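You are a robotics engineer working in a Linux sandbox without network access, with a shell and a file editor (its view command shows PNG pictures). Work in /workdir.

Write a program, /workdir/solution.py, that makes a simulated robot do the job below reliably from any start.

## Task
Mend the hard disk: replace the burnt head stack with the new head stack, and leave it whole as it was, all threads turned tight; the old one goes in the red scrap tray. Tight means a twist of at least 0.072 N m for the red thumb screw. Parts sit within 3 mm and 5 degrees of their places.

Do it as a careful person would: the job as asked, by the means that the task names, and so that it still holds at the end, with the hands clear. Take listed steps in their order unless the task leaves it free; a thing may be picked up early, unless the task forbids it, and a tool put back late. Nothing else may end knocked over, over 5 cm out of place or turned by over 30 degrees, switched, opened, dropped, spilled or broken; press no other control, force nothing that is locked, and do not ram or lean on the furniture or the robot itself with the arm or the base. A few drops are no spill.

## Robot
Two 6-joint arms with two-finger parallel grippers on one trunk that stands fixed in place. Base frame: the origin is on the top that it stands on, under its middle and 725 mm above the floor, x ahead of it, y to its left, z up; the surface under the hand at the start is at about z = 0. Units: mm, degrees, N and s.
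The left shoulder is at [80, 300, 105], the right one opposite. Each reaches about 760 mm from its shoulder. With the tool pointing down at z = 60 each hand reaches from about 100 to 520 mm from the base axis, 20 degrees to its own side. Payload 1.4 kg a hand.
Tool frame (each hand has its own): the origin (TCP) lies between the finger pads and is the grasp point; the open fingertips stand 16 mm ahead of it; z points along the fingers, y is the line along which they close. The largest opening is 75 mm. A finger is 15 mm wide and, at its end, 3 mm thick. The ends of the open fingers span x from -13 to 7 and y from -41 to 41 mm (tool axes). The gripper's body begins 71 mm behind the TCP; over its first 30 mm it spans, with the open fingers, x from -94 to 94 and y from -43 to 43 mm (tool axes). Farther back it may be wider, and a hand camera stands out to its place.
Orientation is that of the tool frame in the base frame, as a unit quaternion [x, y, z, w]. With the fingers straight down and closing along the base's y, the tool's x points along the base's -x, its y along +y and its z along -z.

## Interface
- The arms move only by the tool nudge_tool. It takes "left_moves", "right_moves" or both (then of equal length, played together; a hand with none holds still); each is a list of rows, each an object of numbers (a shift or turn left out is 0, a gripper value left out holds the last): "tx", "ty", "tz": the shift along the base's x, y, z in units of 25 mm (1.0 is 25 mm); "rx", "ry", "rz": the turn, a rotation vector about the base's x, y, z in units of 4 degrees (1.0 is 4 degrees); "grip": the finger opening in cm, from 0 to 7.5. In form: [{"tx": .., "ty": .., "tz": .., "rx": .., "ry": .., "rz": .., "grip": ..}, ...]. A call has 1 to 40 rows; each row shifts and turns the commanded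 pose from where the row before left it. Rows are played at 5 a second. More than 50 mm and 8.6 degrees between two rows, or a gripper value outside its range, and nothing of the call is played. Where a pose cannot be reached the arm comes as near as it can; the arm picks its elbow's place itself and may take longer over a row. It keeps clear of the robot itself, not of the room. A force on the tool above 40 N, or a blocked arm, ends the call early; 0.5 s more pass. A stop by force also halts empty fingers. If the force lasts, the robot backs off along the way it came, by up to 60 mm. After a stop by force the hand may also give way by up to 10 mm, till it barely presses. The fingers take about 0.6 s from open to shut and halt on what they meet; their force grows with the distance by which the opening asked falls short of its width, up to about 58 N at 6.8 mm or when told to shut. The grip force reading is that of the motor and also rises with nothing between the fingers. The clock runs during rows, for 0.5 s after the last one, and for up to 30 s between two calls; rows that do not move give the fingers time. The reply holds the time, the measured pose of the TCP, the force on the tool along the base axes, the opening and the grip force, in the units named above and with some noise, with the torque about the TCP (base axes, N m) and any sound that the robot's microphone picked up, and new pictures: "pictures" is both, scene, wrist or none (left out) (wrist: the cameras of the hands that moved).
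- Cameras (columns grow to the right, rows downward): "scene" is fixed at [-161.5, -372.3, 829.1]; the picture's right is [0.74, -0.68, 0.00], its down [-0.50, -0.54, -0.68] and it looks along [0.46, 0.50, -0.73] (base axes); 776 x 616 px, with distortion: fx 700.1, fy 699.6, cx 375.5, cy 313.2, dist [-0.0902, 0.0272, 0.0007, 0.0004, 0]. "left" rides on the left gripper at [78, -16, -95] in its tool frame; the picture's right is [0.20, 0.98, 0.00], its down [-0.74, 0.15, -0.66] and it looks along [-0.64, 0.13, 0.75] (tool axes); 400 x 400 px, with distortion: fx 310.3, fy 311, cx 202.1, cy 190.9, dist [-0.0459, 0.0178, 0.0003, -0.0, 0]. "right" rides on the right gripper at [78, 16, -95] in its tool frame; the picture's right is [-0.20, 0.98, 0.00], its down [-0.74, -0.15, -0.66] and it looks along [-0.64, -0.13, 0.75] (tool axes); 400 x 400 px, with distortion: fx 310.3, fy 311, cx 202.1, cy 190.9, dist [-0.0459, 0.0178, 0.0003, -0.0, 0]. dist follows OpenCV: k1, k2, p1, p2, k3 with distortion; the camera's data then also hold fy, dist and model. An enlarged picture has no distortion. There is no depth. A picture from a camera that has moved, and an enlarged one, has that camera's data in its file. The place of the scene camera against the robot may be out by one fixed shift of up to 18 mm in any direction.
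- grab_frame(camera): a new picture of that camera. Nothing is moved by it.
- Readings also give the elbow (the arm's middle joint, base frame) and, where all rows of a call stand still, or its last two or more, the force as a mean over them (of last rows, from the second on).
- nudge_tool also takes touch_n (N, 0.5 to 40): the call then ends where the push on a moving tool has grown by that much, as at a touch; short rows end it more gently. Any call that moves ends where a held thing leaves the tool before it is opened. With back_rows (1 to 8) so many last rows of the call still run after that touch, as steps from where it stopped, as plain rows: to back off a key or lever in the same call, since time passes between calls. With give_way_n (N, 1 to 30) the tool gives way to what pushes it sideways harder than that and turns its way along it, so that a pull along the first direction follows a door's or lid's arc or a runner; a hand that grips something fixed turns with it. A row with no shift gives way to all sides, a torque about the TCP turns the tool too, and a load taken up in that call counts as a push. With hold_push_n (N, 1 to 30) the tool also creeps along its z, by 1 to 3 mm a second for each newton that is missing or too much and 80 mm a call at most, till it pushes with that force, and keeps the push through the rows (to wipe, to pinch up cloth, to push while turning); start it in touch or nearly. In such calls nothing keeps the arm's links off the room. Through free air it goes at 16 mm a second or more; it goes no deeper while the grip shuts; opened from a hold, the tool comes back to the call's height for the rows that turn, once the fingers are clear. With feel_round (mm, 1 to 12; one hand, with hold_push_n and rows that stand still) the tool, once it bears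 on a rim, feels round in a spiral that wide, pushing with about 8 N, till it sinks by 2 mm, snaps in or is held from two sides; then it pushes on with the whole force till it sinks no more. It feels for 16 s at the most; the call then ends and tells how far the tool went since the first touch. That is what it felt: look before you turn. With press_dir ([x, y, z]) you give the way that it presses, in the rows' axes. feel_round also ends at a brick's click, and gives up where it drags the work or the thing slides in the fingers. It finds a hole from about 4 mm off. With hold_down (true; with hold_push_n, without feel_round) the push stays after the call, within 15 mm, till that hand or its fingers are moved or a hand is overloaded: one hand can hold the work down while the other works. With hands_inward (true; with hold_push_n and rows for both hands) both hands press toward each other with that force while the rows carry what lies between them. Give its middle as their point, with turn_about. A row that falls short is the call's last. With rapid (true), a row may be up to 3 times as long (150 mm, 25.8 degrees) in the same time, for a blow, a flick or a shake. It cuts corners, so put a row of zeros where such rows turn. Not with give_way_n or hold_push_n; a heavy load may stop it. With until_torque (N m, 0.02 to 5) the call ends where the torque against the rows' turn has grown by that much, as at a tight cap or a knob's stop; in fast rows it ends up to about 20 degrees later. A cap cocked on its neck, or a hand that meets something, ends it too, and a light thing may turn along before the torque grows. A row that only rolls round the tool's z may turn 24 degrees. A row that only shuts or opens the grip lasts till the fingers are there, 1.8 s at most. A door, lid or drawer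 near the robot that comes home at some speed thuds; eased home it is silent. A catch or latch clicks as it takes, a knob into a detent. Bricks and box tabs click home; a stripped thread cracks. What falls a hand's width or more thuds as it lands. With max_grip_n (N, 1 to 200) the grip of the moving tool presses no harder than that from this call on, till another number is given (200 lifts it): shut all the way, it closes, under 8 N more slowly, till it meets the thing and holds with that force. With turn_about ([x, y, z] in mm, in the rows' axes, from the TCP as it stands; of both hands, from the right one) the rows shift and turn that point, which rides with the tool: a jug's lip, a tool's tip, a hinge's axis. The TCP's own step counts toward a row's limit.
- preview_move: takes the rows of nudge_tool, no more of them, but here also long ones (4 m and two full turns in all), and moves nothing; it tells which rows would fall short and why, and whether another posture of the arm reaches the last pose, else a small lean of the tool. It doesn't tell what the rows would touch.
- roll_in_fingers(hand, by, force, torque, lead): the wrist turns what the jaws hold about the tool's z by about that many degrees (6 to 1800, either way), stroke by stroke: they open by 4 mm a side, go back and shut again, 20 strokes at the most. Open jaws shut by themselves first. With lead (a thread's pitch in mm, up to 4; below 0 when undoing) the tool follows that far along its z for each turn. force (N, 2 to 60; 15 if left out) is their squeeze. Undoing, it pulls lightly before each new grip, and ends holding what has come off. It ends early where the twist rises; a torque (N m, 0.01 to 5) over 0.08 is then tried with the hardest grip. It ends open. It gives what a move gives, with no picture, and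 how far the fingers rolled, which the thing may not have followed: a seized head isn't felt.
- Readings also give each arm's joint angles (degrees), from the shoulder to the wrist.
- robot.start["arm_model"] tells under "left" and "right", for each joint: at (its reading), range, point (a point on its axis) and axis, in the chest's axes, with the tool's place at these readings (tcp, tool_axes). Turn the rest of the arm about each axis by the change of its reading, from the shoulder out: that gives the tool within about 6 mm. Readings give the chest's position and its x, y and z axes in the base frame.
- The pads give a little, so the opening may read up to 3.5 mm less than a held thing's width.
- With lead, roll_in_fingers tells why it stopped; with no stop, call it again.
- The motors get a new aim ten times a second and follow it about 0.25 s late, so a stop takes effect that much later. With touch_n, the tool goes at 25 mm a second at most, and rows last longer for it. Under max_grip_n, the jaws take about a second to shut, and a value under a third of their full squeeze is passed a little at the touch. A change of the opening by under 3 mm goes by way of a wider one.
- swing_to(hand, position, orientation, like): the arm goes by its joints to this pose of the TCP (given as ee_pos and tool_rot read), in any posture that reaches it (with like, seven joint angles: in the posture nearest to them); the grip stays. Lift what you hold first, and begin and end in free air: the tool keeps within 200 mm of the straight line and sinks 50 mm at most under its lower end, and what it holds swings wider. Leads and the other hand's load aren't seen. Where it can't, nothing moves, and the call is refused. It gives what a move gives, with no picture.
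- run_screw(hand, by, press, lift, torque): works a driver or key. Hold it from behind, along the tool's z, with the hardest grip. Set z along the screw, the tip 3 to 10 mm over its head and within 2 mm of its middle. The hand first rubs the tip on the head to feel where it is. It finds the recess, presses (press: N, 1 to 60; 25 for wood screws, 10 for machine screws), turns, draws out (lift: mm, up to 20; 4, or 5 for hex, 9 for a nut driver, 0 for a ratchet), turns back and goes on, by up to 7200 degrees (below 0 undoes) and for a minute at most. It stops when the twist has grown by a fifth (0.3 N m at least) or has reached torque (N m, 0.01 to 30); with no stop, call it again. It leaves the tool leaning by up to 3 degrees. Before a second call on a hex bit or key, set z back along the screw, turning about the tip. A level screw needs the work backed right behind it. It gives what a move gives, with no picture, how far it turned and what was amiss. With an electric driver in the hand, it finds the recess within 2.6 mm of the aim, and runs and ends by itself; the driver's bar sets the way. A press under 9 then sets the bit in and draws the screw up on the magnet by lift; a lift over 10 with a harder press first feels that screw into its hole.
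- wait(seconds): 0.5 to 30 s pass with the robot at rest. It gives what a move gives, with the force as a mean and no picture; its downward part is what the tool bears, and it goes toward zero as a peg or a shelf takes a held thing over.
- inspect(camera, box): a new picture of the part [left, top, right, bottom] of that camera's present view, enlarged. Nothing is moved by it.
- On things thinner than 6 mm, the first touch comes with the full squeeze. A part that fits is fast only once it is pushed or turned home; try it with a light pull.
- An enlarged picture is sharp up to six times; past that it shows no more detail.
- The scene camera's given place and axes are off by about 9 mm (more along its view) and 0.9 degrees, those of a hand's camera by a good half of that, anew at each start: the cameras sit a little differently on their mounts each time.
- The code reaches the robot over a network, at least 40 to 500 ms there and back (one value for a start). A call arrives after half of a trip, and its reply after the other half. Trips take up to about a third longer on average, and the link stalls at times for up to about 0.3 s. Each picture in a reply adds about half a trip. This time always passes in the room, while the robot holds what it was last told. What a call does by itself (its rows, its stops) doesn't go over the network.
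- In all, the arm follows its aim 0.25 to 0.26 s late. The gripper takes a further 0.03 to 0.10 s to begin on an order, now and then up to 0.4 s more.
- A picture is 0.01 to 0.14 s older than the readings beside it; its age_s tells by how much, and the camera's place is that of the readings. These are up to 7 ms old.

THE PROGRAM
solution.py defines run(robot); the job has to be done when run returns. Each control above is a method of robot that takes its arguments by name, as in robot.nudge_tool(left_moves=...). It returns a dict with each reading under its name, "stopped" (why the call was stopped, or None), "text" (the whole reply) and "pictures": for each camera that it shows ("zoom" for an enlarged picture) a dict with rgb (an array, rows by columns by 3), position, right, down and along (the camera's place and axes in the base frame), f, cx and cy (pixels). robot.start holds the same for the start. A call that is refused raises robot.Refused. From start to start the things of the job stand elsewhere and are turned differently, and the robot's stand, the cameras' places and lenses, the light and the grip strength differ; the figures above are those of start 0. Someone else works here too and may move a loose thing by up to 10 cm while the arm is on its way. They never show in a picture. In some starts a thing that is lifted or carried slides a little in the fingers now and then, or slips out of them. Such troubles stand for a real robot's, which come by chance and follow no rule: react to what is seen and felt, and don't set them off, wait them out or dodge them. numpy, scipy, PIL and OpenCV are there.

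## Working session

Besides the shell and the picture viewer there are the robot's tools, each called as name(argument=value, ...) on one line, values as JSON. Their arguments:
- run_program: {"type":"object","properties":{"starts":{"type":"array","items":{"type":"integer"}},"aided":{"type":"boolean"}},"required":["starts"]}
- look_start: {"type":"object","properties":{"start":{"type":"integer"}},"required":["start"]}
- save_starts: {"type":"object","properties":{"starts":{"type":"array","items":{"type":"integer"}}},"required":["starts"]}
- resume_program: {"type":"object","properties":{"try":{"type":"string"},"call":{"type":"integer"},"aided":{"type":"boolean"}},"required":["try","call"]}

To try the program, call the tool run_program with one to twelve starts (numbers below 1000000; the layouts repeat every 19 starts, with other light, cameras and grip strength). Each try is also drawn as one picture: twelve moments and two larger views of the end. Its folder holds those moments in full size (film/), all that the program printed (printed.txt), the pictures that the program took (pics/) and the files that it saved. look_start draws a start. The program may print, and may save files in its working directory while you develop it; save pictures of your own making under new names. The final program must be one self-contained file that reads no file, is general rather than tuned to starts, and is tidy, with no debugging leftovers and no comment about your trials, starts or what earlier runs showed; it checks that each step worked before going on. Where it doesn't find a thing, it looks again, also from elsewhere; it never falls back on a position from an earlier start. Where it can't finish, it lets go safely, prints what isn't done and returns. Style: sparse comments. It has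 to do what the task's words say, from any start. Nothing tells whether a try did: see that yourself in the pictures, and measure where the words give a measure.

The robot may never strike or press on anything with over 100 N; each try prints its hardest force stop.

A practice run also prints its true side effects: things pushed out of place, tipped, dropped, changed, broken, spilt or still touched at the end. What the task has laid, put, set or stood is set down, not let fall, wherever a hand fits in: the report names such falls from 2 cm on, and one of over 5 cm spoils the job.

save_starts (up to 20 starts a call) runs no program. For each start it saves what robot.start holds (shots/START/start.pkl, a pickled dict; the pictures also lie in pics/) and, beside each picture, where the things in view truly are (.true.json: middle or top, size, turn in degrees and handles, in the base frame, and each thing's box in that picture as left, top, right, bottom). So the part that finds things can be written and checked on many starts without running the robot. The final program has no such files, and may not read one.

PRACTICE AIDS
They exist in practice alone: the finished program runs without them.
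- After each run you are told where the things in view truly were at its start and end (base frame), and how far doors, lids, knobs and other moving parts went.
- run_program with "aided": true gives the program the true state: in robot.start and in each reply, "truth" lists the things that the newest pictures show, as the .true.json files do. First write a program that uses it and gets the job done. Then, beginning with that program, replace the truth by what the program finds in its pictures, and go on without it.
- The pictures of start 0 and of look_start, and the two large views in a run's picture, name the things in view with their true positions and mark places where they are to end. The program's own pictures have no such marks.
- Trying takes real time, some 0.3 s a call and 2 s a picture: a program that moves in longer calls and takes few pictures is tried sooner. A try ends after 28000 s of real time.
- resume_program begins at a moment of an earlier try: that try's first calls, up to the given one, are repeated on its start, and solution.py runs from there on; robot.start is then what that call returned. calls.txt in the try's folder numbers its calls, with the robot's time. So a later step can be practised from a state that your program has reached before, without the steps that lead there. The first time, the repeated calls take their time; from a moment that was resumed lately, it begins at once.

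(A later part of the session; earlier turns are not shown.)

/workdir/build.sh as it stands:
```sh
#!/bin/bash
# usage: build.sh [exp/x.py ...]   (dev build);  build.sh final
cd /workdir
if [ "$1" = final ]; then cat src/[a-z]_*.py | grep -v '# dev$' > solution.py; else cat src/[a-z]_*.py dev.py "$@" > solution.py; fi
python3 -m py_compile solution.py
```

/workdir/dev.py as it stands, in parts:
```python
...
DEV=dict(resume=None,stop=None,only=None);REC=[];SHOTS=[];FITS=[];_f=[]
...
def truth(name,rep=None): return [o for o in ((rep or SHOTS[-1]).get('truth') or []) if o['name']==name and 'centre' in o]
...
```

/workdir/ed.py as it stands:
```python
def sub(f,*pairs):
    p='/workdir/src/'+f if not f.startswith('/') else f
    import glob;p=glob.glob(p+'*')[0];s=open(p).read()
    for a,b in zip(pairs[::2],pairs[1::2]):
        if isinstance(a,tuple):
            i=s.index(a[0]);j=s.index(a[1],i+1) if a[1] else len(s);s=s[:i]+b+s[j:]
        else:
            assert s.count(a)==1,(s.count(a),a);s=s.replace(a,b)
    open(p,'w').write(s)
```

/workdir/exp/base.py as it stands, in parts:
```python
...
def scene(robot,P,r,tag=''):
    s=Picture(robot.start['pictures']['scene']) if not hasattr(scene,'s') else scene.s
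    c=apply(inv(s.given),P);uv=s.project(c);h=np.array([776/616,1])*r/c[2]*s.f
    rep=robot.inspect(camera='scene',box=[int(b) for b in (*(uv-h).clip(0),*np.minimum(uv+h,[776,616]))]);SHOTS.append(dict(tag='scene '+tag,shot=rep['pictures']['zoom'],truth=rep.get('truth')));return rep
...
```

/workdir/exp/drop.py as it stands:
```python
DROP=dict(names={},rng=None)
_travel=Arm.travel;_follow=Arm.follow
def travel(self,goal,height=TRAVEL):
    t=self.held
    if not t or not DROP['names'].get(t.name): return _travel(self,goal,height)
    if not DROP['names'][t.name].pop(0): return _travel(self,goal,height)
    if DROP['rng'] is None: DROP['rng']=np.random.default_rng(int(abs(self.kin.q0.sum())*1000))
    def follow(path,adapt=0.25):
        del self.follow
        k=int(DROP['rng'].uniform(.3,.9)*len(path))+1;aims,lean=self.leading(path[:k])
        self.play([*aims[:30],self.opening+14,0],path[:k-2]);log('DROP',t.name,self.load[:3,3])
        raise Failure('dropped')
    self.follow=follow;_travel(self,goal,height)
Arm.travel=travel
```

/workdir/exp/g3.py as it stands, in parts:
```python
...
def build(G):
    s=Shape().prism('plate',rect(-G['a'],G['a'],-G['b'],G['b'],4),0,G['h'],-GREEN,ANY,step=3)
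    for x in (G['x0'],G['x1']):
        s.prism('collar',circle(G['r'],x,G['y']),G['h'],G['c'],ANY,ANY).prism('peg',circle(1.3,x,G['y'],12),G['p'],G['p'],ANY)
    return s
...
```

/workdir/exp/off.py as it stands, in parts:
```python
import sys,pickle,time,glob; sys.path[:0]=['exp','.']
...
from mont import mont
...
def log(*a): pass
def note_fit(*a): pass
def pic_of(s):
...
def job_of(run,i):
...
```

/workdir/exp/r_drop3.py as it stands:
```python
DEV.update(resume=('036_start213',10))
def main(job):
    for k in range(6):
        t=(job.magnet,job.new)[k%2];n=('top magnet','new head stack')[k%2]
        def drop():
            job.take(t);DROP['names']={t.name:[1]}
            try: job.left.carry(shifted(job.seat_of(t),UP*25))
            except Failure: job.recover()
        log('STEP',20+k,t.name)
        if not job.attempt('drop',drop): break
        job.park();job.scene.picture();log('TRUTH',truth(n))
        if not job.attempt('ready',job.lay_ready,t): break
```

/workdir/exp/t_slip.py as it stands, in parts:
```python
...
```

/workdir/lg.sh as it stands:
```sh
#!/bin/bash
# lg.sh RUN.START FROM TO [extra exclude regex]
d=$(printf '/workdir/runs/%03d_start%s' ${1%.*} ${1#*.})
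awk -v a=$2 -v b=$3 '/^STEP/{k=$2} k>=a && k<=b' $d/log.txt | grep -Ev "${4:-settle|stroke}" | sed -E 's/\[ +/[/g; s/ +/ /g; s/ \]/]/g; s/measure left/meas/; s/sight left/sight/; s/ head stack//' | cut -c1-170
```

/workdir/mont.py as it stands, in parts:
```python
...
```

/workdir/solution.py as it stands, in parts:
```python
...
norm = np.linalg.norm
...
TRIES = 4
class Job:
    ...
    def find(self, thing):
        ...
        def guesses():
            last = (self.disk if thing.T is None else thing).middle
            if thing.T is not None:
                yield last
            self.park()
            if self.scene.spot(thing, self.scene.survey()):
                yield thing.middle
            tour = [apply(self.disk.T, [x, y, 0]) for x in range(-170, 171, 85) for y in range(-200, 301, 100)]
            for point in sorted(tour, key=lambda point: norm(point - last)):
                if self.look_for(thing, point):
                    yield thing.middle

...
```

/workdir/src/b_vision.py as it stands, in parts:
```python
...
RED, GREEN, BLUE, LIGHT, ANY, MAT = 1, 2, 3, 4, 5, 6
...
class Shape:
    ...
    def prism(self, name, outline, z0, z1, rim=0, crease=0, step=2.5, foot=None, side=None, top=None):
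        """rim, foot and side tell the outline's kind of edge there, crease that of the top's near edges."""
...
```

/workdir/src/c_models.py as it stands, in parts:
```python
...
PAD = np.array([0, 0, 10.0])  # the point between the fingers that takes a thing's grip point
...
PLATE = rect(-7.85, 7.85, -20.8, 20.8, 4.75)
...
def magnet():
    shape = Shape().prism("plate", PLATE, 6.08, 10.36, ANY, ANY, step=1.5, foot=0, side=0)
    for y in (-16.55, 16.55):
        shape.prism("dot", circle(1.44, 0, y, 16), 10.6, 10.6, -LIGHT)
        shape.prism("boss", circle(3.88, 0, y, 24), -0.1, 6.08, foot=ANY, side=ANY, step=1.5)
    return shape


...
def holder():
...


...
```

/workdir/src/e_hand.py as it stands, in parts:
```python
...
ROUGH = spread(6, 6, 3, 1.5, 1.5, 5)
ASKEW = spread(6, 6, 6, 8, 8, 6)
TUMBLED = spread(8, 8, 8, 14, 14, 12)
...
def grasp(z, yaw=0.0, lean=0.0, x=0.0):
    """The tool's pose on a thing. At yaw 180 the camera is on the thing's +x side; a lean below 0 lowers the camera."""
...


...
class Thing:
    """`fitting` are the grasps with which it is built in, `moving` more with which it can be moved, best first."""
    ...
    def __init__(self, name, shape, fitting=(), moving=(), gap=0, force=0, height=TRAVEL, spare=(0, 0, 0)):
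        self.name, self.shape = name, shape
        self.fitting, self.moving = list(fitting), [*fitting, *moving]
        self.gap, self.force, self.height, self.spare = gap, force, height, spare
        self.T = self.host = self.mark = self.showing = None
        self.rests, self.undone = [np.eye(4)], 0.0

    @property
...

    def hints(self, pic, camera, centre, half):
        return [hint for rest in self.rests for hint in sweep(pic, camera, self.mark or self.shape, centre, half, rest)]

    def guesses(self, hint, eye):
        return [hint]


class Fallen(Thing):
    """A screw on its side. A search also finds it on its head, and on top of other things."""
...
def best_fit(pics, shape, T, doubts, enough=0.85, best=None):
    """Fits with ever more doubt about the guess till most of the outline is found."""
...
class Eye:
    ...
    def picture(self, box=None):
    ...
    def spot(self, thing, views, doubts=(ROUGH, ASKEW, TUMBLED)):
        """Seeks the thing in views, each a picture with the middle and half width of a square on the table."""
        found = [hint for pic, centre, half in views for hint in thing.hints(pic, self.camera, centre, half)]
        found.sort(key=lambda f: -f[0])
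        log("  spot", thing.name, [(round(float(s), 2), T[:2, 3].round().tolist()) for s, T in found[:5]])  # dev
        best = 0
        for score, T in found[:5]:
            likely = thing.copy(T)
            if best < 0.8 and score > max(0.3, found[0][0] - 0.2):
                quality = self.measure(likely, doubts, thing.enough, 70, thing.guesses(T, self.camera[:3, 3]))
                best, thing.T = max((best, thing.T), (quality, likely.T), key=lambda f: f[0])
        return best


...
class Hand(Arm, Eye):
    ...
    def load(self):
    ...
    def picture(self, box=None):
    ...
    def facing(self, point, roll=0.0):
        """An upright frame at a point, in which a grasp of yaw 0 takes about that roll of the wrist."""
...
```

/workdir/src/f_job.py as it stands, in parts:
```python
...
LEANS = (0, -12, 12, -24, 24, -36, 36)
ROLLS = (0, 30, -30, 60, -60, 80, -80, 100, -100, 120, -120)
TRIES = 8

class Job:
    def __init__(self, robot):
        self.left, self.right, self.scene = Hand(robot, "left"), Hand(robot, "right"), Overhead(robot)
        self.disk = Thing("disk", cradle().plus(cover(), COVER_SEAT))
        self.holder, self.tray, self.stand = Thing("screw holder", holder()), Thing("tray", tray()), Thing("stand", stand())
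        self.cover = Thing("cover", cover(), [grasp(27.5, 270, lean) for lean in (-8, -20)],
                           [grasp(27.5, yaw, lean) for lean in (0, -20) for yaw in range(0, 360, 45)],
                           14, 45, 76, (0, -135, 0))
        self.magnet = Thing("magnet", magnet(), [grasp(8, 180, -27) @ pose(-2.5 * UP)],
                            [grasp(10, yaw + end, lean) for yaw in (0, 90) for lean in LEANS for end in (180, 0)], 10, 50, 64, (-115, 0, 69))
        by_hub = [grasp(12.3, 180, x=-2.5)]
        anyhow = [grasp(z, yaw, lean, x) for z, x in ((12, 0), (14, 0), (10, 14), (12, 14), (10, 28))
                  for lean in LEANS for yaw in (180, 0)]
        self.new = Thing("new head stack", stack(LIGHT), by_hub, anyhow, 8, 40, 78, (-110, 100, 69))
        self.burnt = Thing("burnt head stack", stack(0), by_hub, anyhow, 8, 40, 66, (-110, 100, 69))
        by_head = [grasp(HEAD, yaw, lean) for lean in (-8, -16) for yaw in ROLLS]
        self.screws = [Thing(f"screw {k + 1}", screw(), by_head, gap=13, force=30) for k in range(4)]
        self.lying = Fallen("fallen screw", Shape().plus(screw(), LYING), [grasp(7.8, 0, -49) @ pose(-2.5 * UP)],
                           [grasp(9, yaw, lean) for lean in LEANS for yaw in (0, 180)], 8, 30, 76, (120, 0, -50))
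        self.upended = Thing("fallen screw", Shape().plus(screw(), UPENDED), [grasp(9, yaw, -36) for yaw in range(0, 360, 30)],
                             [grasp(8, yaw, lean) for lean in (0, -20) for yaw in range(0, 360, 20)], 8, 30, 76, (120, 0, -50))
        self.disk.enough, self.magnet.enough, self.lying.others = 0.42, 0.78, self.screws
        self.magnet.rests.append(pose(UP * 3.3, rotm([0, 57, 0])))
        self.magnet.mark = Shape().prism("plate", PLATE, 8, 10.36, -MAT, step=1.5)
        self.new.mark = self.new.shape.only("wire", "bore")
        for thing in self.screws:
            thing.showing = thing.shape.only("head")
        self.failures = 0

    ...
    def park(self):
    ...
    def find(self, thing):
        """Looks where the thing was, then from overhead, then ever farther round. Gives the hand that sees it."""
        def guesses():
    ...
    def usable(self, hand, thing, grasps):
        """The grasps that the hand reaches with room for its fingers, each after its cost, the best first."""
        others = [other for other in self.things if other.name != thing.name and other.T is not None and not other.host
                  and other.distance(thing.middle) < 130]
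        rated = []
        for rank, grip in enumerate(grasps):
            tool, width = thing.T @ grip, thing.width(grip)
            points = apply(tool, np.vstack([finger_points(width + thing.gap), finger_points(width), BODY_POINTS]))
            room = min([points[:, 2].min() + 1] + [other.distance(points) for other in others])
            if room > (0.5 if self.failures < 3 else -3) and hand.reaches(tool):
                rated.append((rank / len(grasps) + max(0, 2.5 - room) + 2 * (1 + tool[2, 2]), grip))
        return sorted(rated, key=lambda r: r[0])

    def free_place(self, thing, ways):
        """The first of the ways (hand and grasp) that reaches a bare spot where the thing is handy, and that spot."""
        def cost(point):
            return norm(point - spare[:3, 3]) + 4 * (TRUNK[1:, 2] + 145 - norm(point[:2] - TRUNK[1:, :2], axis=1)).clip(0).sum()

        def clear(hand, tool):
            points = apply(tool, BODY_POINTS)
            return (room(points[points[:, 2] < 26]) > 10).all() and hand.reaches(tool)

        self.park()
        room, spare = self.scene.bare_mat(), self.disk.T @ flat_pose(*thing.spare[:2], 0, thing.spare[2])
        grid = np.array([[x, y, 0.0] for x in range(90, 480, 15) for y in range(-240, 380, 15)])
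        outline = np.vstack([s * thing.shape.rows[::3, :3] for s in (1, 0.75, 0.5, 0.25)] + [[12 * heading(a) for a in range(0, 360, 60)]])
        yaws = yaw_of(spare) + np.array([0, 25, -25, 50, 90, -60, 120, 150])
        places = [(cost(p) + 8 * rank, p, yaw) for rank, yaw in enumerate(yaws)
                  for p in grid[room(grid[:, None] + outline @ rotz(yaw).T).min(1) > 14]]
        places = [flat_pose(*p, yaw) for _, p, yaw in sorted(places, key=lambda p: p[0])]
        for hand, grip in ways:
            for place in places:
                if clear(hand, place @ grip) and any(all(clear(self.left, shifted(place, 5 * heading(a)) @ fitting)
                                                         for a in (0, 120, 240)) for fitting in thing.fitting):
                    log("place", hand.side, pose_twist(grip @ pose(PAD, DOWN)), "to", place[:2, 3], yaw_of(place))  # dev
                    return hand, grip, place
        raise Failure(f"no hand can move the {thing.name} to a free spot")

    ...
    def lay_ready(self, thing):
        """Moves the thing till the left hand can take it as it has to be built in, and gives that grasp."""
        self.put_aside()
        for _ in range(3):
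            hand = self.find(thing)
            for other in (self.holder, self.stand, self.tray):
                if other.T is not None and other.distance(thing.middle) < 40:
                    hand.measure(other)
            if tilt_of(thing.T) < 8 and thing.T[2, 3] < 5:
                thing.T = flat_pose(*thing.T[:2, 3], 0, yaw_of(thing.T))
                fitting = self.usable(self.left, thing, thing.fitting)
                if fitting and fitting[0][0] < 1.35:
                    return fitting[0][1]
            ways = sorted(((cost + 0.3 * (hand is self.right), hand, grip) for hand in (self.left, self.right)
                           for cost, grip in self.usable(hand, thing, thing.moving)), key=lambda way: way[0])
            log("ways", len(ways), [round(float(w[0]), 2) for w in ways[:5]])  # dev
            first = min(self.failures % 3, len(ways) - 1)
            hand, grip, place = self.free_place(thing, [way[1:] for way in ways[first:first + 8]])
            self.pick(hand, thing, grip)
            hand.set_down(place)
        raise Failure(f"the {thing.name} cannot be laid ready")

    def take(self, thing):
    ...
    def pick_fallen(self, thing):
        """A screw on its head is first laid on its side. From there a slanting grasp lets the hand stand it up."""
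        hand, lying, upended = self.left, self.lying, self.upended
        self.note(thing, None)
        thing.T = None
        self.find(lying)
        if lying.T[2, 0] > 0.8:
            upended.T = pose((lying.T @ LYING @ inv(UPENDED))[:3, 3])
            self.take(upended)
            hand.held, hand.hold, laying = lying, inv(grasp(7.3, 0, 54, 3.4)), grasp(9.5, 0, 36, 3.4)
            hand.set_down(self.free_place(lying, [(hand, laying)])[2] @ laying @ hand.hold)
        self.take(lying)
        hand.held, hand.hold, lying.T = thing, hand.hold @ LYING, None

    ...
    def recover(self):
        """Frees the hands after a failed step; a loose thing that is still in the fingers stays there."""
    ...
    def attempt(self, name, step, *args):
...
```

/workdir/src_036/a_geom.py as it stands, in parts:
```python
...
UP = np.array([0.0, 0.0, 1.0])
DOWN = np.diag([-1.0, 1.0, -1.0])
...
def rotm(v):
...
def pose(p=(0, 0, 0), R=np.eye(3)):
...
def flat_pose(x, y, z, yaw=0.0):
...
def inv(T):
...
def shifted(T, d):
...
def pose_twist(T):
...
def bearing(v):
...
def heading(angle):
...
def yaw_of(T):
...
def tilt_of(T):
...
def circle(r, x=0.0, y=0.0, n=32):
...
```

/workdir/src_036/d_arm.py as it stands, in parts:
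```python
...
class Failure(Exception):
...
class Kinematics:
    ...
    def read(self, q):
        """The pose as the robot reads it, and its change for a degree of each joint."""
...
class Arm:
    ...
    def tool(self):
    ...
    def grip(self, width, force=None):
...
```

View /workdir/v/a.jpg

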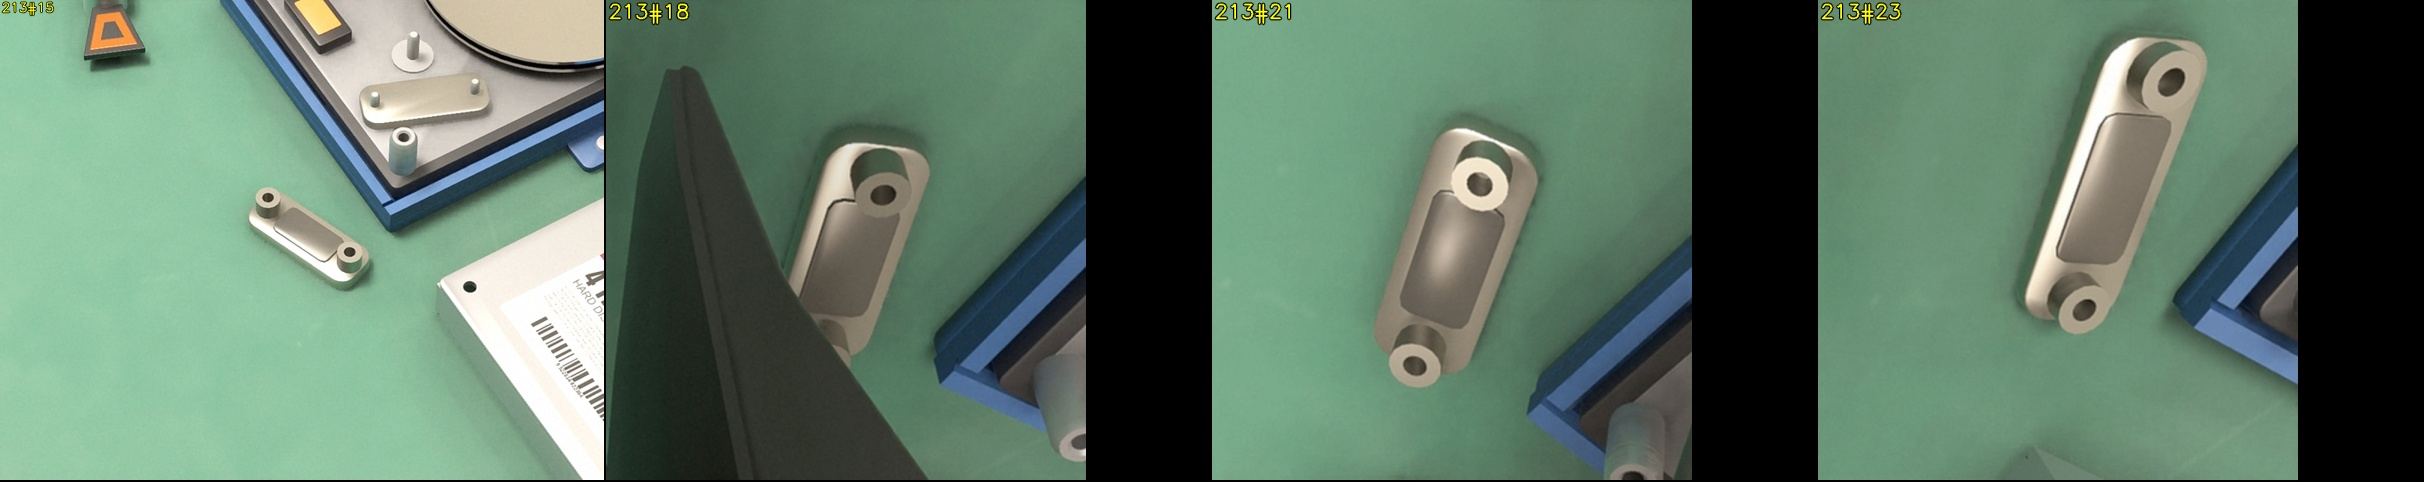

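```bash
cd /workdir && cat src/a_geom.py | sed -n 1,30p; grep -n "def tilt_of" -A3 src/a_geom.py; python3 - <<'E'
from ed import sub
sub('c_','''    for y in (-16.55, 16.55):
        shape.prism("dot", circle(1.44, 0, y, 16), 10.6, 10.6, -LIGHT)
''','''    shape.prism("underside", PLATE * [0.97, 0.988], 6.08, 6.08, ANY, step=1.5)
    for y in (-16.55, 16.55):
        shape.prism("dot", circle(1.44, 0, y, 16), 10.6, 10.6, -LIGHT).prism("hole", circle(1.85, 0, y, 16), -0.1, -0.1, -LIGHT)
''')
sub('e_','''        self.rests, self.undone = [np.eye(4)], 0.0
''','''        self.rests, self.undone, self.symmetric = [np.eye(4)], 0.0, False
''','''    def guesses(self, hint, eye):
        return [hint]
''','''    def guesses(self, hint, eye):
        """A thing that looks the same both ways round is taken to lie the way that it last did."""
        reverse = self.symmetric and self.T is not None and hint[:3, 1] @ self.T[:3, 1] < 0
        return [hint @ flat_pose(0, 0, 0, 180 * reverse)]
''','''    def hints(self, pic, camera, centre, half):
        return [hint for''','''    def tipped(self, turn):
        """Its pose when it touches the table, turned from upright by that rotation vector."""
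        R = rotm(turn)
        return pose(-UP * (np.vstack(self.shape.corners) @ R[2]).min(), R)

    def righted(self, grip):
        """Its pose on the table, as near upright as the hand can lean with that grasp."""
        lean = bearing(-grip[2, [2, 0]] * [1, -1])
        return self.tipped(grip[:3, 1] * (np.clip(lean, -49, 36) - lean))

    def hints(self, pic, camera, centre, half):
        return [hint for''','if best < 0.8 and score','if best < 0.9 and score')
sub('f_',('''        self.magnet = Thing(''','''        by_hub ='''),'''        by_plate = [grasp(10, yaw + end, lean) for yaw in (0, 90) for lean in LEANS for end in (180, 0)]
        overturning = [grasp(7, end, lean) @ pose(-back * UP) for lean, back in ((42, 3), (-54, 3), (-144, 7), (132, 8)) for end in (180, 0)]
        self.magnet = Thing("magnet", magnet(), [grasp(8, 180, -27) @ pose(-2.5 * UP)], by_plate + overturning, 10, 50, 64, (-115, 0, 69))
''','''        self.magnet.rests.append(pose(UP * 3.3, rotm([0, 57, 0])))
''','''        self.magnet.symmetric = self.holder.symmetric = True
        self.magnet.rests += [self.magnet.tipped([0, angle, 0]) for angle in (57, 90, 180)]
''','''rated.append((rank / len(grasps) + max(0, 2.5 - room) + 2 * (1 + tool[2, 2]), grip))''',
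'''slant = 2 * (1 + tool[2, 2]) + tilt_of(thing.righted(grip)) / 30
                rated.append((rank / len(grasps) + max(0, 2.5 - room) + slant, grip))''',
('''            for place in places:
                if clear(''','''        raise Failure(f"no hand can move'''),'''            rest = thing.righted(grip)
            for place in places:
                if clear(hand, place @ rest @ grip) and any(all(clear(self.left, shifted(place, 5 * heading(a)) @ fitting)
                                                                for a in (0, 120, 240)) for fitting in thing.fitting):
                    log("place", hand.side, pose_twist(grip @ pose(PAD, DOWN)), "to", place[:2, 3], yaw_of(place), tilt_of(rest))  # dev
                    return hand, grip, place @ rest
''','''        for _ in range(3):
            hand = self.find(thing)''','''        for _ in range(5):
            hand = self.find(thing)''',
('''            hand.held, hand.hold, laying =''','''        self.take(lying)'''),'''            hand.held, hand.hold = lying, inv(grasp(7.3, 0, 54, 3.4))
''')
E
cat > /tmp/a.py <<'E'
exec(open('exp/off.py').read())
j=job_of('36.213',10);t=j.magnet
for o in (j.magnet,j.cover,j.new,j.lying,j.upended,j.screws[0]): print(o.name,sorted({(round(o.righted(g)[2,3],1),round(tilt_of(o.righted(g)))) for g in o.moving}))
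g=grasp(7.3,0,54,3.4);print(pose_twist(j.lying.righted(g)@g@pose(PAD,DOWN)))
for r in t.rests:
    for yaw in range(0,360,45):
        t.T=flat_pose(200,-40,0,yaw)@r
        print(round(tilt_of(r)),yaw,[(h.side[0],round(float(c),1),round(bearing(-g[2,[2,0]]*[1,-1]))) for h in (j.left,j.right) for c,g in j.usable(h,t,t.moving)[:3]])
S=load('37.213')['shots']
for i in (15,18,21,23):
    s=S[i];p=pic_of(s)
    print([(round(f.quality,2),int(f.count)) for r in t.rests for f in [best_fit([p],t.shape,inv(s['cam'])@flat_pose(202,18,0,18)@r,(ROUGH,ASKEW,TUMBLED))]],(s['cam']@f.T)[:3,3],tilt_of(s['cam']@f.T))
E
python3 /tmp/a.py
```

```text
import contextlib
import copy
import functools
import itertools

import cv2
import numpy as np
from scipy.spatial import ConvexHull
from scipy.spatial.transform import Rotation

cv2.setNumThreads(1)

# ---------------------------------------------------------------- geometry (mm, degrees)

UP = np.array([0.0, 0.0, 1.0])
DOWN = np.diag([-1.0, 1.0, -1.0])
norm = np.linalg.norm


def unit(v):
    v = np.asarray(v, float)
    return v / (norm(v, axis=-1, keepdims=True) + 1e-12)


def rotm(v):
    return cv2.Rodrigues(np.radians(np.asarray(v, float)))[0]


def rotv(R):
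    return Rotation.from_matrix(R[:3, :3]).as_rotvec(degrees=True)
89:def tilt_of(T):
90-    return np.degrees(np.arccos(np.clip(T[2, 2], -1, 1)))
91-
92-
magnet [(np.float64(0.1), 0), (np.float64(0.4), 5), (np.float64(0.5), 6), (np.float64(8.7), 95), (np.float64(8.9), 96)]
cover [(np.float64(0.3), 0)]
new head stack [(np.float64(-0.0), 0)]
fallen screw [(np.float64(-0.0), 0)]
fallen screw [(np.float64(-0.0), 0)]
screw 1 [(np.float64(-0.4), 0)]
[ 0.98  0.    9.99  0.   36.    0.  ]
0 0 [('l', 0.0, 0), ('l', 0.1, 0), ('l', 0.1, -12), ('r', 0.1, 0), ('r', 0.2, -12), ('r', 0.2, 12)]
0 45 [('l', 0.5, -12), ('l', 0.7, -24), ('l', 1.1, -36), ('r', 0.4, 0), ('r', 0.5, -12), ('r', 0.5, -12)]
0 90 [('l', 0.4, 0), ('l', 0.4, 0), ('l', 0.5, -12), ('r', 0.4, 0), ('r', 0.5, -12), ('r', 0.6, 12)]
0 135 [('l', 0.4, 0), ('l', 0.5, -12), ('l', 0.6, 12), ('r', 0.5, -12), ('r', 0.7, -24), ('r', 1.1, -36)]
0 180 [('l', 0.0, 0), ('l', 0.1, 0), ('l', 0.1, -12), ('r', 0.0, 0), ('r', 0.1, -12), ('r', 0.2, 12)]
0 225 [('l', 0.5, -12), ('l', 0.8, -24), ('l', 1.1, -36), ('r', 0.4, 0), ('r', 0.5, -12), ('r', 0.5, -12)]
0 270 [('l', 0.4, 0), ('l', 0.4, 0), ('l', 0.5, -12), ('r', 0.4, 0), ('r', 0.5, -12), ('r', 0.6, 12)]
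0 315 [('l', 0.4, 0), ('l', 0.5, -12), ('l', 0.6, 12), ('r', 0.5, -12), ('r', 0.8, -24), ('r', 1.1, -36)]
57 0 [('l', 1.2, -54), ('r', 1.2, -54)]
57 45 []
57 90 []
57 135 [('l', 0.7, 36), ('l', 1.3, 24), ('l', 1.4, 42), ('r', 0.7, -36), ('r', 1.0, -54), ('r', 1.3, -24)]
57 180 [('l', 0.7, -36), ('l', 0.7, 36), ('l', 1.0, -54), ('r', 0.7, -36), ('r', 0.7, 36), ('r', 1.0, -54)]
57 225 [('l', 1.0, -54), ('r', 0.7, 36), ('r', 1.3, 24), ('r', 1.6, 12)]
57 270 []
57 315 []
90 0 []
90 45 []
90 90 []
90 135 [('l', 1.6, 42), ('r', 1.4, -54)]
90 180 [('l', 1.6, 42), ('r', 1.4, -54), ('r', 1.6, 42)]
90 225 [('r', 1.6, 42)]
90 270 []
90 315 []
180 0 [('l', 5.0, -144), ('l', 5.8, 132), ('r', 5.0, -144), ('r', 5.8, 132)]
180 45 [('r', 5.8, 132)]
180 90 []
180 135 [('l', 5.8, 132), ('r', 5.0, -144)]
180 180 [('l', 5.0, -144), ('l', 5.8, 132), ('r', 5.0, -144), ('r', 5.8, 132)]
180 225 [('r', 5.8, 132)]
180 270 []
180 315 [('l', 5.8, 132), ('r', 5.0, -144)]Traceback (most recent call last):
  File "/tmp/a.py", line 12, in <module>
    print([(round(f.quality,2),int(f.count)) for r in t.rests for f in [best_fit([p],t.shape,inv(s['cam'])@flat_pose(202,18,0,18)@r,(ROUGH,ASKEW,TUMBLED))]],(s['cam']@f.T)[:3,3],tilt_of(s['cam']@f.T))
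                                                                                                                                                                       ^^^
AttributeError: 'str' object has no attribute 'T'
```

```bash
cd /workdir && python3 - <<'E'
from ed import sub
sub('f_','''for lean, back in ((42, 3), (-54, 3), (-144, 7), (132, 8)) for end in (180, 0)]''','''for end in (180, 0)
                       for lean, back in ((42, 3), (-54, 3), (-72, 3), (-90, 3), (90, 3), (-144, 7), (132, 8), (-175, 5))]''',
'''            rest = thing.righted(grip)
''','''            rest = thing.righted(grip)
            later = thing.fitting if tilt_of(rest) < 110 else [grasp(10, end, 36) for end in (0, 180)]
''','''any(all(clear(self.left, shifted(place, 5 * heading(a)) @ fitting)
                                                                for a in (0, 120, 240)) for fitting in thing.fitting):''',
'''any(all(clear(self.left, shifted(place, 5 * heading(a)) @ again)
                                                                for a in (0, 120, 240)) for again in later):''')
E
sed -i 's/,(s\[.cam.\]@f.T)\[:3,3\],tilt_of(s\[.cam.\]@f.T))/)/; s/flat_pose(200,-40,0,yaw)/flat_pose(180,0,0,yaw)/; s/^for r in t.rests:/for r in t.rests[1:]:/; s/\[:3\]\])/[:2]])/' /tmp/a.py; python3 /tmp/a.py | tail -28; ./build.sh exp/drop.py exp/r_drop3.py; sed -i 's/^TRIES = 8/TRIES = 3/; s/for point in sorted(tour, key=lambda point: norm(point - last)):/for point in sorted(tour, key=lambda point: norm(point - last))[:5]:/' solution.py
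```

```text
57 0 [('l', 1.0, -54), ('l', 1.7, -72), ('r', 1.0, -54), ('r', 1.7, -72)]
57 45 [('l', 0.6, 36), ('l', 0.9, 42), ('r', 1.0, -54), ('r', 1.7, -72)]
57 90 [('l', 0.6, 36), ('l', 0.9, 42), ('r', 1.0, -54), ('r', 1.7, -72)]
57 135 [('l', 0.6, 36), ('l', 0.9, 42), ('r', 0.6, -36), ('r', 1.0, -54)]
57 180 [('l', 0.6, 36), ('l', 0.9, 42), ('r', 0.9, 42), ('r', 1.0, -54)]
57 225 [('l', 0.6, -36), ('l', 1.0, -54), ('r', 0.6, 36), ('r', 0.9, 42)]
57 270 [('l', 1.0, -54), ('l', 1.7, -72), ('r', 0.6, 36), ('r', 0.9, 42)]
57 315 [('l', 1.0, -54), ('l', 1.7, -72), ('r', 0.6, -36), ('r', 0.6, 36)]
90 0 [('l', 2.3, -90), ('l', 2.4, -72), ('r', 2.3, -90), ('r', 2.4, -72)]
90 45 [('l', 2.1, -72), ('l', 2.3, -90), ('r', 2.3, -90)]
90 90 [('l', 2.5, 90), ('r', 2.3, -90)]
90 135 [('l', 1.5, 42), ('l', 2.5, 90), ('r', 1.7, -72), ('r', 2.3, -90)]
90 180 [('l', 1.7, -72), ('l', 2.3, -90), ('r', 2.3, -90), ('r', 2.5, 90)]
90 225 [('l', 1.7, -72), ('l', 2.3, -90), ('r', 1.5, 42), ('r', 2.5, 90)]
90 270 [('l', 2.3, -90), ('r', 1.5, 42), ('r', 2.5, 90)]
90 315 [('l', 2.3, -90), ('r', 1.7, -72), ('r', 2.3, -90)]
180 0 [('l', 5.0, -175), ('l', 5.2, -175), ('r', 5.0, -175), ('r', 5.2, -175)]
180 45 [('l', 5.0, -175), ('l', 5.2, -175), ('r', 5.2, -175), ('r', 5.8, 132)]
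180 90 [('l', 5.0, -175), ('r', 5.2, -175), ('r', 5.8, 132)]
180 135 [('l', 5.0, -175), ('l', 5.6, 132), ('r', 5.0, -175), ('r', 5.2, -175)]
180 180 [('l', 5.0, -175), ('l', 5.2, -175), ('r', 5.0, -175), ('r', 5.2, -175)]
180 225 [('l', 5.0, -175), ('l', 5.2, -175), ('r', 5.0, -175), ('r', 5.6, 132)]
180 270 [('l', 5.2, -175), ('r', 5.0, -175), ('r', 5.6, 132)]
180 315 [('l', 5.2, -175), ('l', 5.8, 132), ('r', 5.0, -175), ('r', 5.2, -175)]
[(np.float64(0.7), 74), (np.float64(0.52), 87), (np.float64(0.52), 87), (np.float64(0.94), 163)]
[(np.float64(0.66), 41), (np.float64(0.65), 63), (np.float64(0.51), 47), (np.float64(0.83), 89)]
[(np.float64(0.65), 70), (np.float64(0.5), 72), (np.float64(0.47), 78), (np.float64(0.93), 143)]
[(np.float64(0.59), 63), (np.float64(0.52), 80), (np.float64(0.48), 78), (np.float64(0.8), 138)]
```

```bash
cd /workdir && python3 - <<'E'
from ed import sub
sub('f_','tilt_of(thing.righted(grip)) / 30','tilt_of(thing.righted(grip)) / 10')
E
cat > quick.sh <<'E'
#!/bin/bash
cd /workdir; ./build.sh "$@"; sed -i 's/^TRIES = 8/TRIES = 4/; s/for point in sorted(tour, key=lambda point: norm(point - last)):/for point in sorted(tour, key=lambda point: norm(point - last))[:4]:/' solution.py
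E
chmod +x quick.sh; ./quick.sh exp/drop.py exp/r_drop3.py
```

```text
(no output)
```

resume_program(try="036_start213", call=404, aided=true)

```text
start 213: the program ran to its end; ended at 1080 s after 215 calls; force stops 0; side effects: none; picture: runs/038_start213/film.png
truly, at the start (base frame, mm): new head stack middle [121.0, 87.0, 7.0], turned -134.0 degrees; hard disk cover middle [310.0, 50.0, 32.0], turned -90.0 degrees; red thumb screw middle [244.0, 94.0, 34.0], turned -90.0 degrees; red thumb screw middle [376.0, 93.0, 34.0], turned -90.0 degrees; red thumb screw middle [244.0, 7.0, 34.0], turned -90.0 degrees; red thumb screw middle [376.0, 6.0, 34.0], turned -90.0 degrees; red scrap tray top [445.0, 210.0, 4.0], turned -90.0 degrees; slim laptop drive middle [465.0, -300.0, 23.0], turned -90.0 degrees; red scrap tray middle [445.0, 210.0, 12.0], turned -90.0 degrees; screw holder middle [340.0, 215.0, 6.0], turned -90.0 degrees; orange sealing frame middle [302.0, -305.0, 7.0], turned -88.0 degrees; yellow shock pad middle [460.0, -395.0, 3.0], turned -96.0 degrees; head stack stand middle [258.0, 215.0, 12.0], turned -90.0 degrees; bridge board middle [440.0, -470.0, 8.0], turned -85.0 degrees; rugged case shell middle [310.0, -470.0, 23.0], turned -90.0 degrees; hard disk body middle [310.0, 50.0, 17.0], turned -90.0 degrees
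truly, at the end (base frame, mm): new head stack middle [197.0, 134.0, 7.0], turned -90.0 degrees; hard disk cover middle [302.0, -88.0, 18.0], turned -90.0 degrees; top magnet middle [225.0, 23.0, 13.0], turned -77.0 degrees; red thumb screw middle [339.0, 167.0, 15.0], turned 53.0 degrees; red thumb screw middle [338.0, 262.0, 15.0], turned 58.0 degrees; red thumb screw middle [339.0, 231.0, 15.0], turned 77.0 degrees; red thumb screw middle [339.0, 199.0, 15.0], turned 56.0 degrees; burnt head stack middle [443.0, 208.0, 11.0], turned -69.0 degrees; red scrap tray top [445.0, 210.0, 4.0], turned -90.0 degrees; rugged case shell middle [310.0, -470.0, 23.0], turned -90.0 degrees; rugged case lid middle [302.0, -635.0, 6.0], turned -92.0 degrees; hard disk body middle [310.0, 50.0, 17.0], turned -90.0 degrees; bridge board middle [440.0, -470.0, 8.0], turned -85.0 degrees; orange sealing frame middle [302.0, -305.0, 7.0], turned -88.0 degrees; head stack stand middle [258.0, 215.0, 12.0], turned -90.0 degrees; screw holder middle [338.0, 215.0, 6.0], turned -90.0 degrees
Trouble in the step 'ready': the magnet is not found.
Trouble in the step 'ready': the magnet is not found.
Trouble in the step 'ready': the magnet is not found.
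Trouble in the step 'ready': the magnet is not found.
```

```bash
cd /workdir; grep -E "STEP|DROP|TRUTH|FAIL|ways|place|close|heard|down" runs/038_start213/log.txt | cut -c1-170
```

```text
STEP 20 magnet #-1
 close magnet 41.5 40.8 49.8 [ 1.54 -0.14  9.8 ] #3
DROP magnet [226.58  44.    47.18] #4
TRUTH [{'name': 'top magnet', 'centre': [225.0, 23.0, 13.0], 'size': [26.0, 41.0, 11.0], 'yaw': -77.0, 'tilt': 64, 'foot_top_z': [-11.0, 37.0]}] #5
FAIL ready the magnet is not found #47
FAIL ready the magnet is not found #89
FAIL ready the magnet is not found #131
FAIL ready the magnet is not found #173
```

```bash
cd /workdir && grep -A12 TRUTH runs/038_start213/log.txt | cut -c1-170; python3 sh.py 4 480 38.213 6p 7p 8 15
```

```text
TRUTH [{'name': 'top magnet', 'centre': [225.0, 23.0, 13.0], 'size': [26.0, 41.0, 11.0], 'yaw': -77.0, 'tilt': 64, 'foot_top_z': [-11.0, 37.0]}] #5
  measure left magnet 0.28 37 [ 11.08 -20.24   5.12  30.32  -8.87  -4.74] #6
  spot magnet [(0.51, [259.0, 104.0]), (0.5, [267.0, 123.0]), (0.5, [232.0, 94.0]), (0.48, [257.0, 107.0]), (0.47, [202.0, 6.0])] #7
  measure left magnet 0.62 102 [-28.26  10.68   2.52   0.26   0.52   5.7 ] #8
  measure left magnet 0.65 101 [  26.7    26.02    2.88    1.96   -0.47 -172.56] #9
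  measure left magnet 0.55 90 [11.63  1.92 10.18  0.74 -5.78 -0.98] #10
  measure left magnet 0.52 64 [ -0.43   7.84 -12.82  27.32  -2.61   0.14] #11
  measure left magnet 0.27 21 [11.36 14.64 23.47 13.84  8.01 -5.25] #12
  spot magnet [(0.58, [192.0, 130.0]), (0.58, [194.0, 136.0]), (0.57, [216.0, 163.0]), (0.55, [207.0, 150.0]), (0.54, [45.0, -202.0])] #18
  measure scene magnet 0.49 55 [ 0.32 -6.13 -0.54  1.94  0.47 -1.95] #19
  measure scene magnet 0.42 73 [  0.45  -0.3   -0.24   0.48  -0.92 179.6 ] #20
  measure scene magnet 0.42 73 [ 15.99  20.27   5.24  -2.97  -4.27 175.28] #21
  measure scene magnet 0.49 65 [   2.8     0.47   -0.01   16.59   15.62 -170.01] #22
```

View /workdir/v/a.jpg

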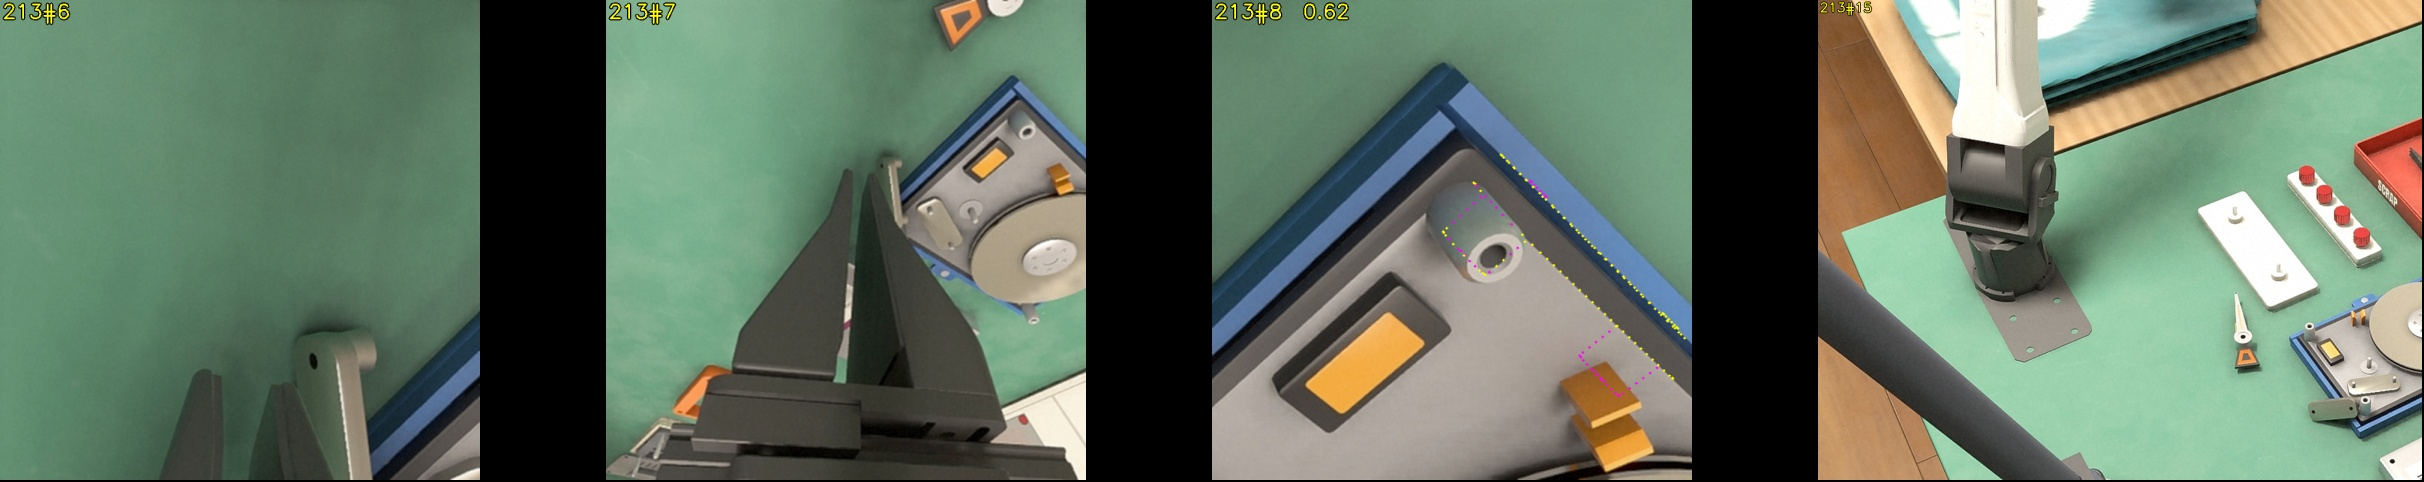

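```bash
cd /workdir && python3 exp/t_slip.py 29 | grep -A1 4056 | cut -c1-400; ./lg.sh 29.4056 7 7 'settle' | cut -c1-150 | head -20; python3 - <<'E'
import pickle,numpy as np
np.set_printoptions(precision=1,suppress=True,linewidth=200)
R=pickle.load(open('/workdir/runs/029_start4056/rec.pkl','rb'))['rec']
for i,(k,kw,o) in enumerate(R):
    if o.get('stopped') and 'torque' not in o['stopped']:
        for k,kw,o in R[i-3:i+1]:
            if k!='nudge_tool':continue
            d=np.array([[r.get(a,0) for a in('tx','ty','tz')] for r in kw['left_moves']])*25
            print(np.cumsum(d,0).T,o['left_ee_pos'],o['left_opening'],o['left_grasp_force'])
E
```

```text
029_start4056 call 246 18 rows [] None [306.3, 42.3, 73.3] 16.8 -> [319.4, -74.8, 72.6] 0.0 42.0
     ['clock: 604.4', 'stopped in row 12 (left hand): the held thing left the tool; the commanded pose is now the measured one']
STEP 7 take off the cover calls 229 clock None #78
place left [0. 0. 27.5 -6.28 -6.28 -89.84] to [330. -105.] 0.71 #79
 sight 0.96 334 [1.06 0.6 -0.06 -0. -0.02 0.15] #80
 sight 0.95 317 [-0.81 -0.31 -0.33 0.01 0.19 -0.06] #81
 sight 0.95 298 [0.36 0.19 -0.01 -0.04 0.01 -0.04] #82
 close cover 16.8 42.1 [-0.19 0.81 28.06] #82
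 hold cover 0.96 297 [-0.21 0.11 0.13 -0.02 0.04 0.05] 16.8 #83
 *** stopped stopped in row 12 (left hand): the held thing left the tool; the commanded pose is now the measured one #83
FAIL take off the cover stopped in row 12 (left hand): the held thing left the tool; the commanded pose is now the measured one #83
 meas cover 0.33 115 [3.19 -36.54 -5.85 14.35 18.49 3.34] #84
 spot cover [(0.53, [327.0, -21.0]), (0.37, [242.0, -28.0]), (0.27, [353.0, 14.0]), (0.27, [290.0, -21.0]), (0.26, [310.0, 30.0])] #85
 meas cover 0.86 311 [-2.18 11.25 17.02 14.44 4. -3.19] #86
ways 14 [0.09, 0.55, 0.6, 0.66, 0.71] #86
place right [0. 0. 27.5 0. 0. 0.] to [360. -120.] 0.71 #87
 sight right 0.64 294 [0.56 15.26 -1.53 -0.13 0.12 -1.45] #88
 sight right 0.57 233 [-0.73 3.09 0.31 0.51 -0.11 -0.11] #89
 sight right 0.53 127 [-2.69 2.77 1.02 0.35 0.04 0.21] #90
 measure right cover 0.81 219 [-1.06 -0.58 -2.77 0.04 -0.42 0.17] #91
 measure right cover 0.8 215 [-0.76 -0.28 -0.33 -0.07 0.12 -0.08] #92
 measure right cover 0.8 219 [0.02 0.26 0.06 0.01 -0.09 0.06] #93
[[ 1.4  1.2  0.8  0.8  0.7  0.7  0.6  0.5  0.7  1.   1.2  1.2  0.5]
 [-1.5 -1.3 -0.8 -0.7 -0.6 -0.5 -0.3 -0.2 -0.4 -0.7 -1.  -1.   0.7]
 [12.7 14.3 17.  19.8 22.6 25.3 28.1 30.8 32.8 33.6 33.6 33.6 22.4]] [306.4, 42.4, 73.3] 16.8 42.3
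[[   0.5    0.5   -0.1    2.8    6.6   10.4   13.1   14.6   14.9   14.2   12.4   11.1   11.    11.3   11.1   11.1   11.1   14.2]
 [  -0.4   -0.4   -6.7  -17.1  -33.9  -51.5  -68.7  -85.3 -101.2 -116.4 -130.7 -141.2 -146.4 -146.8 -146.5 -146.5 -146.5 -146. ]
 [   9.5   11.4    0.1    2.     4.4    5.9    6.4    5.9    4.6    2.4   -0.6   -3.1   -4.3  -13.   -16.8  -16.8  -16.8   -6. ]] [319.4, -74.8, 72.6] 0.0 42.0
```

```bash
cd /workdir && cat > exp/r_drop3.py <<'E'
DEV.update(resume=('036_start213',10))
def main(job):
    for t,n in ((job.magnet,'top magnet'),(job.new,'new head stack')):
      for k in range(4):
        def drop():
            job.take(t);DROP['names']={t.name:[1]};h=job.left
            goal=h.facing(np.array([170,-50. if t is job.magnet else 60,0]),30*k-40)@grasp(70,lean=-30 if k%2 else 0)
            try: h.travel(goal,70)
            except Failure: job.recover()
        log('STEP',20+k,t.name)
        if not job.attempt('drop',drop): break
        job.park();job.scene.picture();log('TRUTH',truth(n))
        if not job.attempt('ready',job.lay_ready,t): break
        log('TRUTH',truth(n),yaw_of(t.T))
E
./quick.sh exp/drop.py exp/r_drop3.py
```

```text
(no output)
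```

resume_program(try="036_start213", call=404, aided=true)

```text
start 213: the program ran to its end; ended at 1556 s after 407 calls; force stops 0; side effects: none; picture: runs/039_start213/film.png
truly, at the start (base frame, mm): new head stack middle [121.0, 87.0, 7.0], turned -134.0 degrees; hard disk cover middle [310.0, 50.0, 32.0], turned -90.0 degrees; red thumb screw middle [244.0, 94.0, 34.0], turned -90.0 degrees; red thumb screw middle [376.0, 93.0, 34.0], turned -90.0 degrees; red thumb screw middle [244.0, 7.0, 34.0], turned -90.0 degrees; red thumb screw middle [376.0, 6.0, 34.0], turned -90.0 degrees; red scrap tray top [445.0, 210.0, 4.0], turned -90.0 degrees; slim laptop drive middle [465.0, -300.0, 23.0], turned -90.0 degrees; red scrap tray middle [445.0, 210.0, 12.0], turned -90.0 degrees; screw holder middle [340.0, 215.0, 6.0], turned -90.0 degrees; orange sealing frame middle [302.0, -305.0, 7.0], turned -88.0 degrees; yellow shock pad middle [460.0, -395.0, 3.0], turned -96.0 degrees; head stack stand middle [258.0, 215.0, 12.0], turned -90.0 degrees; bridge board middle [440.0, -470.0, 8.0], turned -85.0 degrees; rugged case shell middle [310.0, -470.0, 23.0], turned -90.0 degrees; hard disk body middle [310.0, 50.0, 17.0], turned -90.0 degrees
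truly, at the end (base frame, mm): new head stack middle [181.0, 60.0, 7.0], turned -65.0 degrees; hard disk cover middle [302.0, -88.0, 18.0], turned -90.0 degrees; top magnet middle [179.0, -21.0, 5.0], turned -31.0 degrees; red thumb screw middle [339.0, 167.0, 15.0], turned 53.0 degrees; burnt head stack middle [443.0, 208.0, 11.0], turned -69.0 degrees; red scrap tray top [445.0, 210.0, 4.0], turned -90.0 degrees; rugged case shell middle [310.0, -470.0, 23.0], turned -90.0 degrees; rugged case lid middle [302.0, -635.0, 6.0], turned -92.0 degrees; hard disk body middle [310.0, 50.0, 17.0], turned -90.0 degrees; bridge board middle [440.0, -470.0, 8.0], turned -85.0 degrees; head stack stand middle [258.0, 215.0, 12.0], turned -90.0 degrees; screw holder middle [338.0, 215.0, 6.0], turned -90.0 degrees; orange sealing frame middle [302.0, -305.0, 7.0], turned -88.0 degrees; slim laptop drive middle [465.0, -300.0, 23.0], turned -90.0 degrees; red scrap tray middle [445.0, 210.0, 12.0], turned -90.0 degrees; portable drive leaflet middle [634.0, -470.0, 133.0], turned -90.0 degrees
Trouble in the step 'ready': the fingers did not close on the magnet.
```

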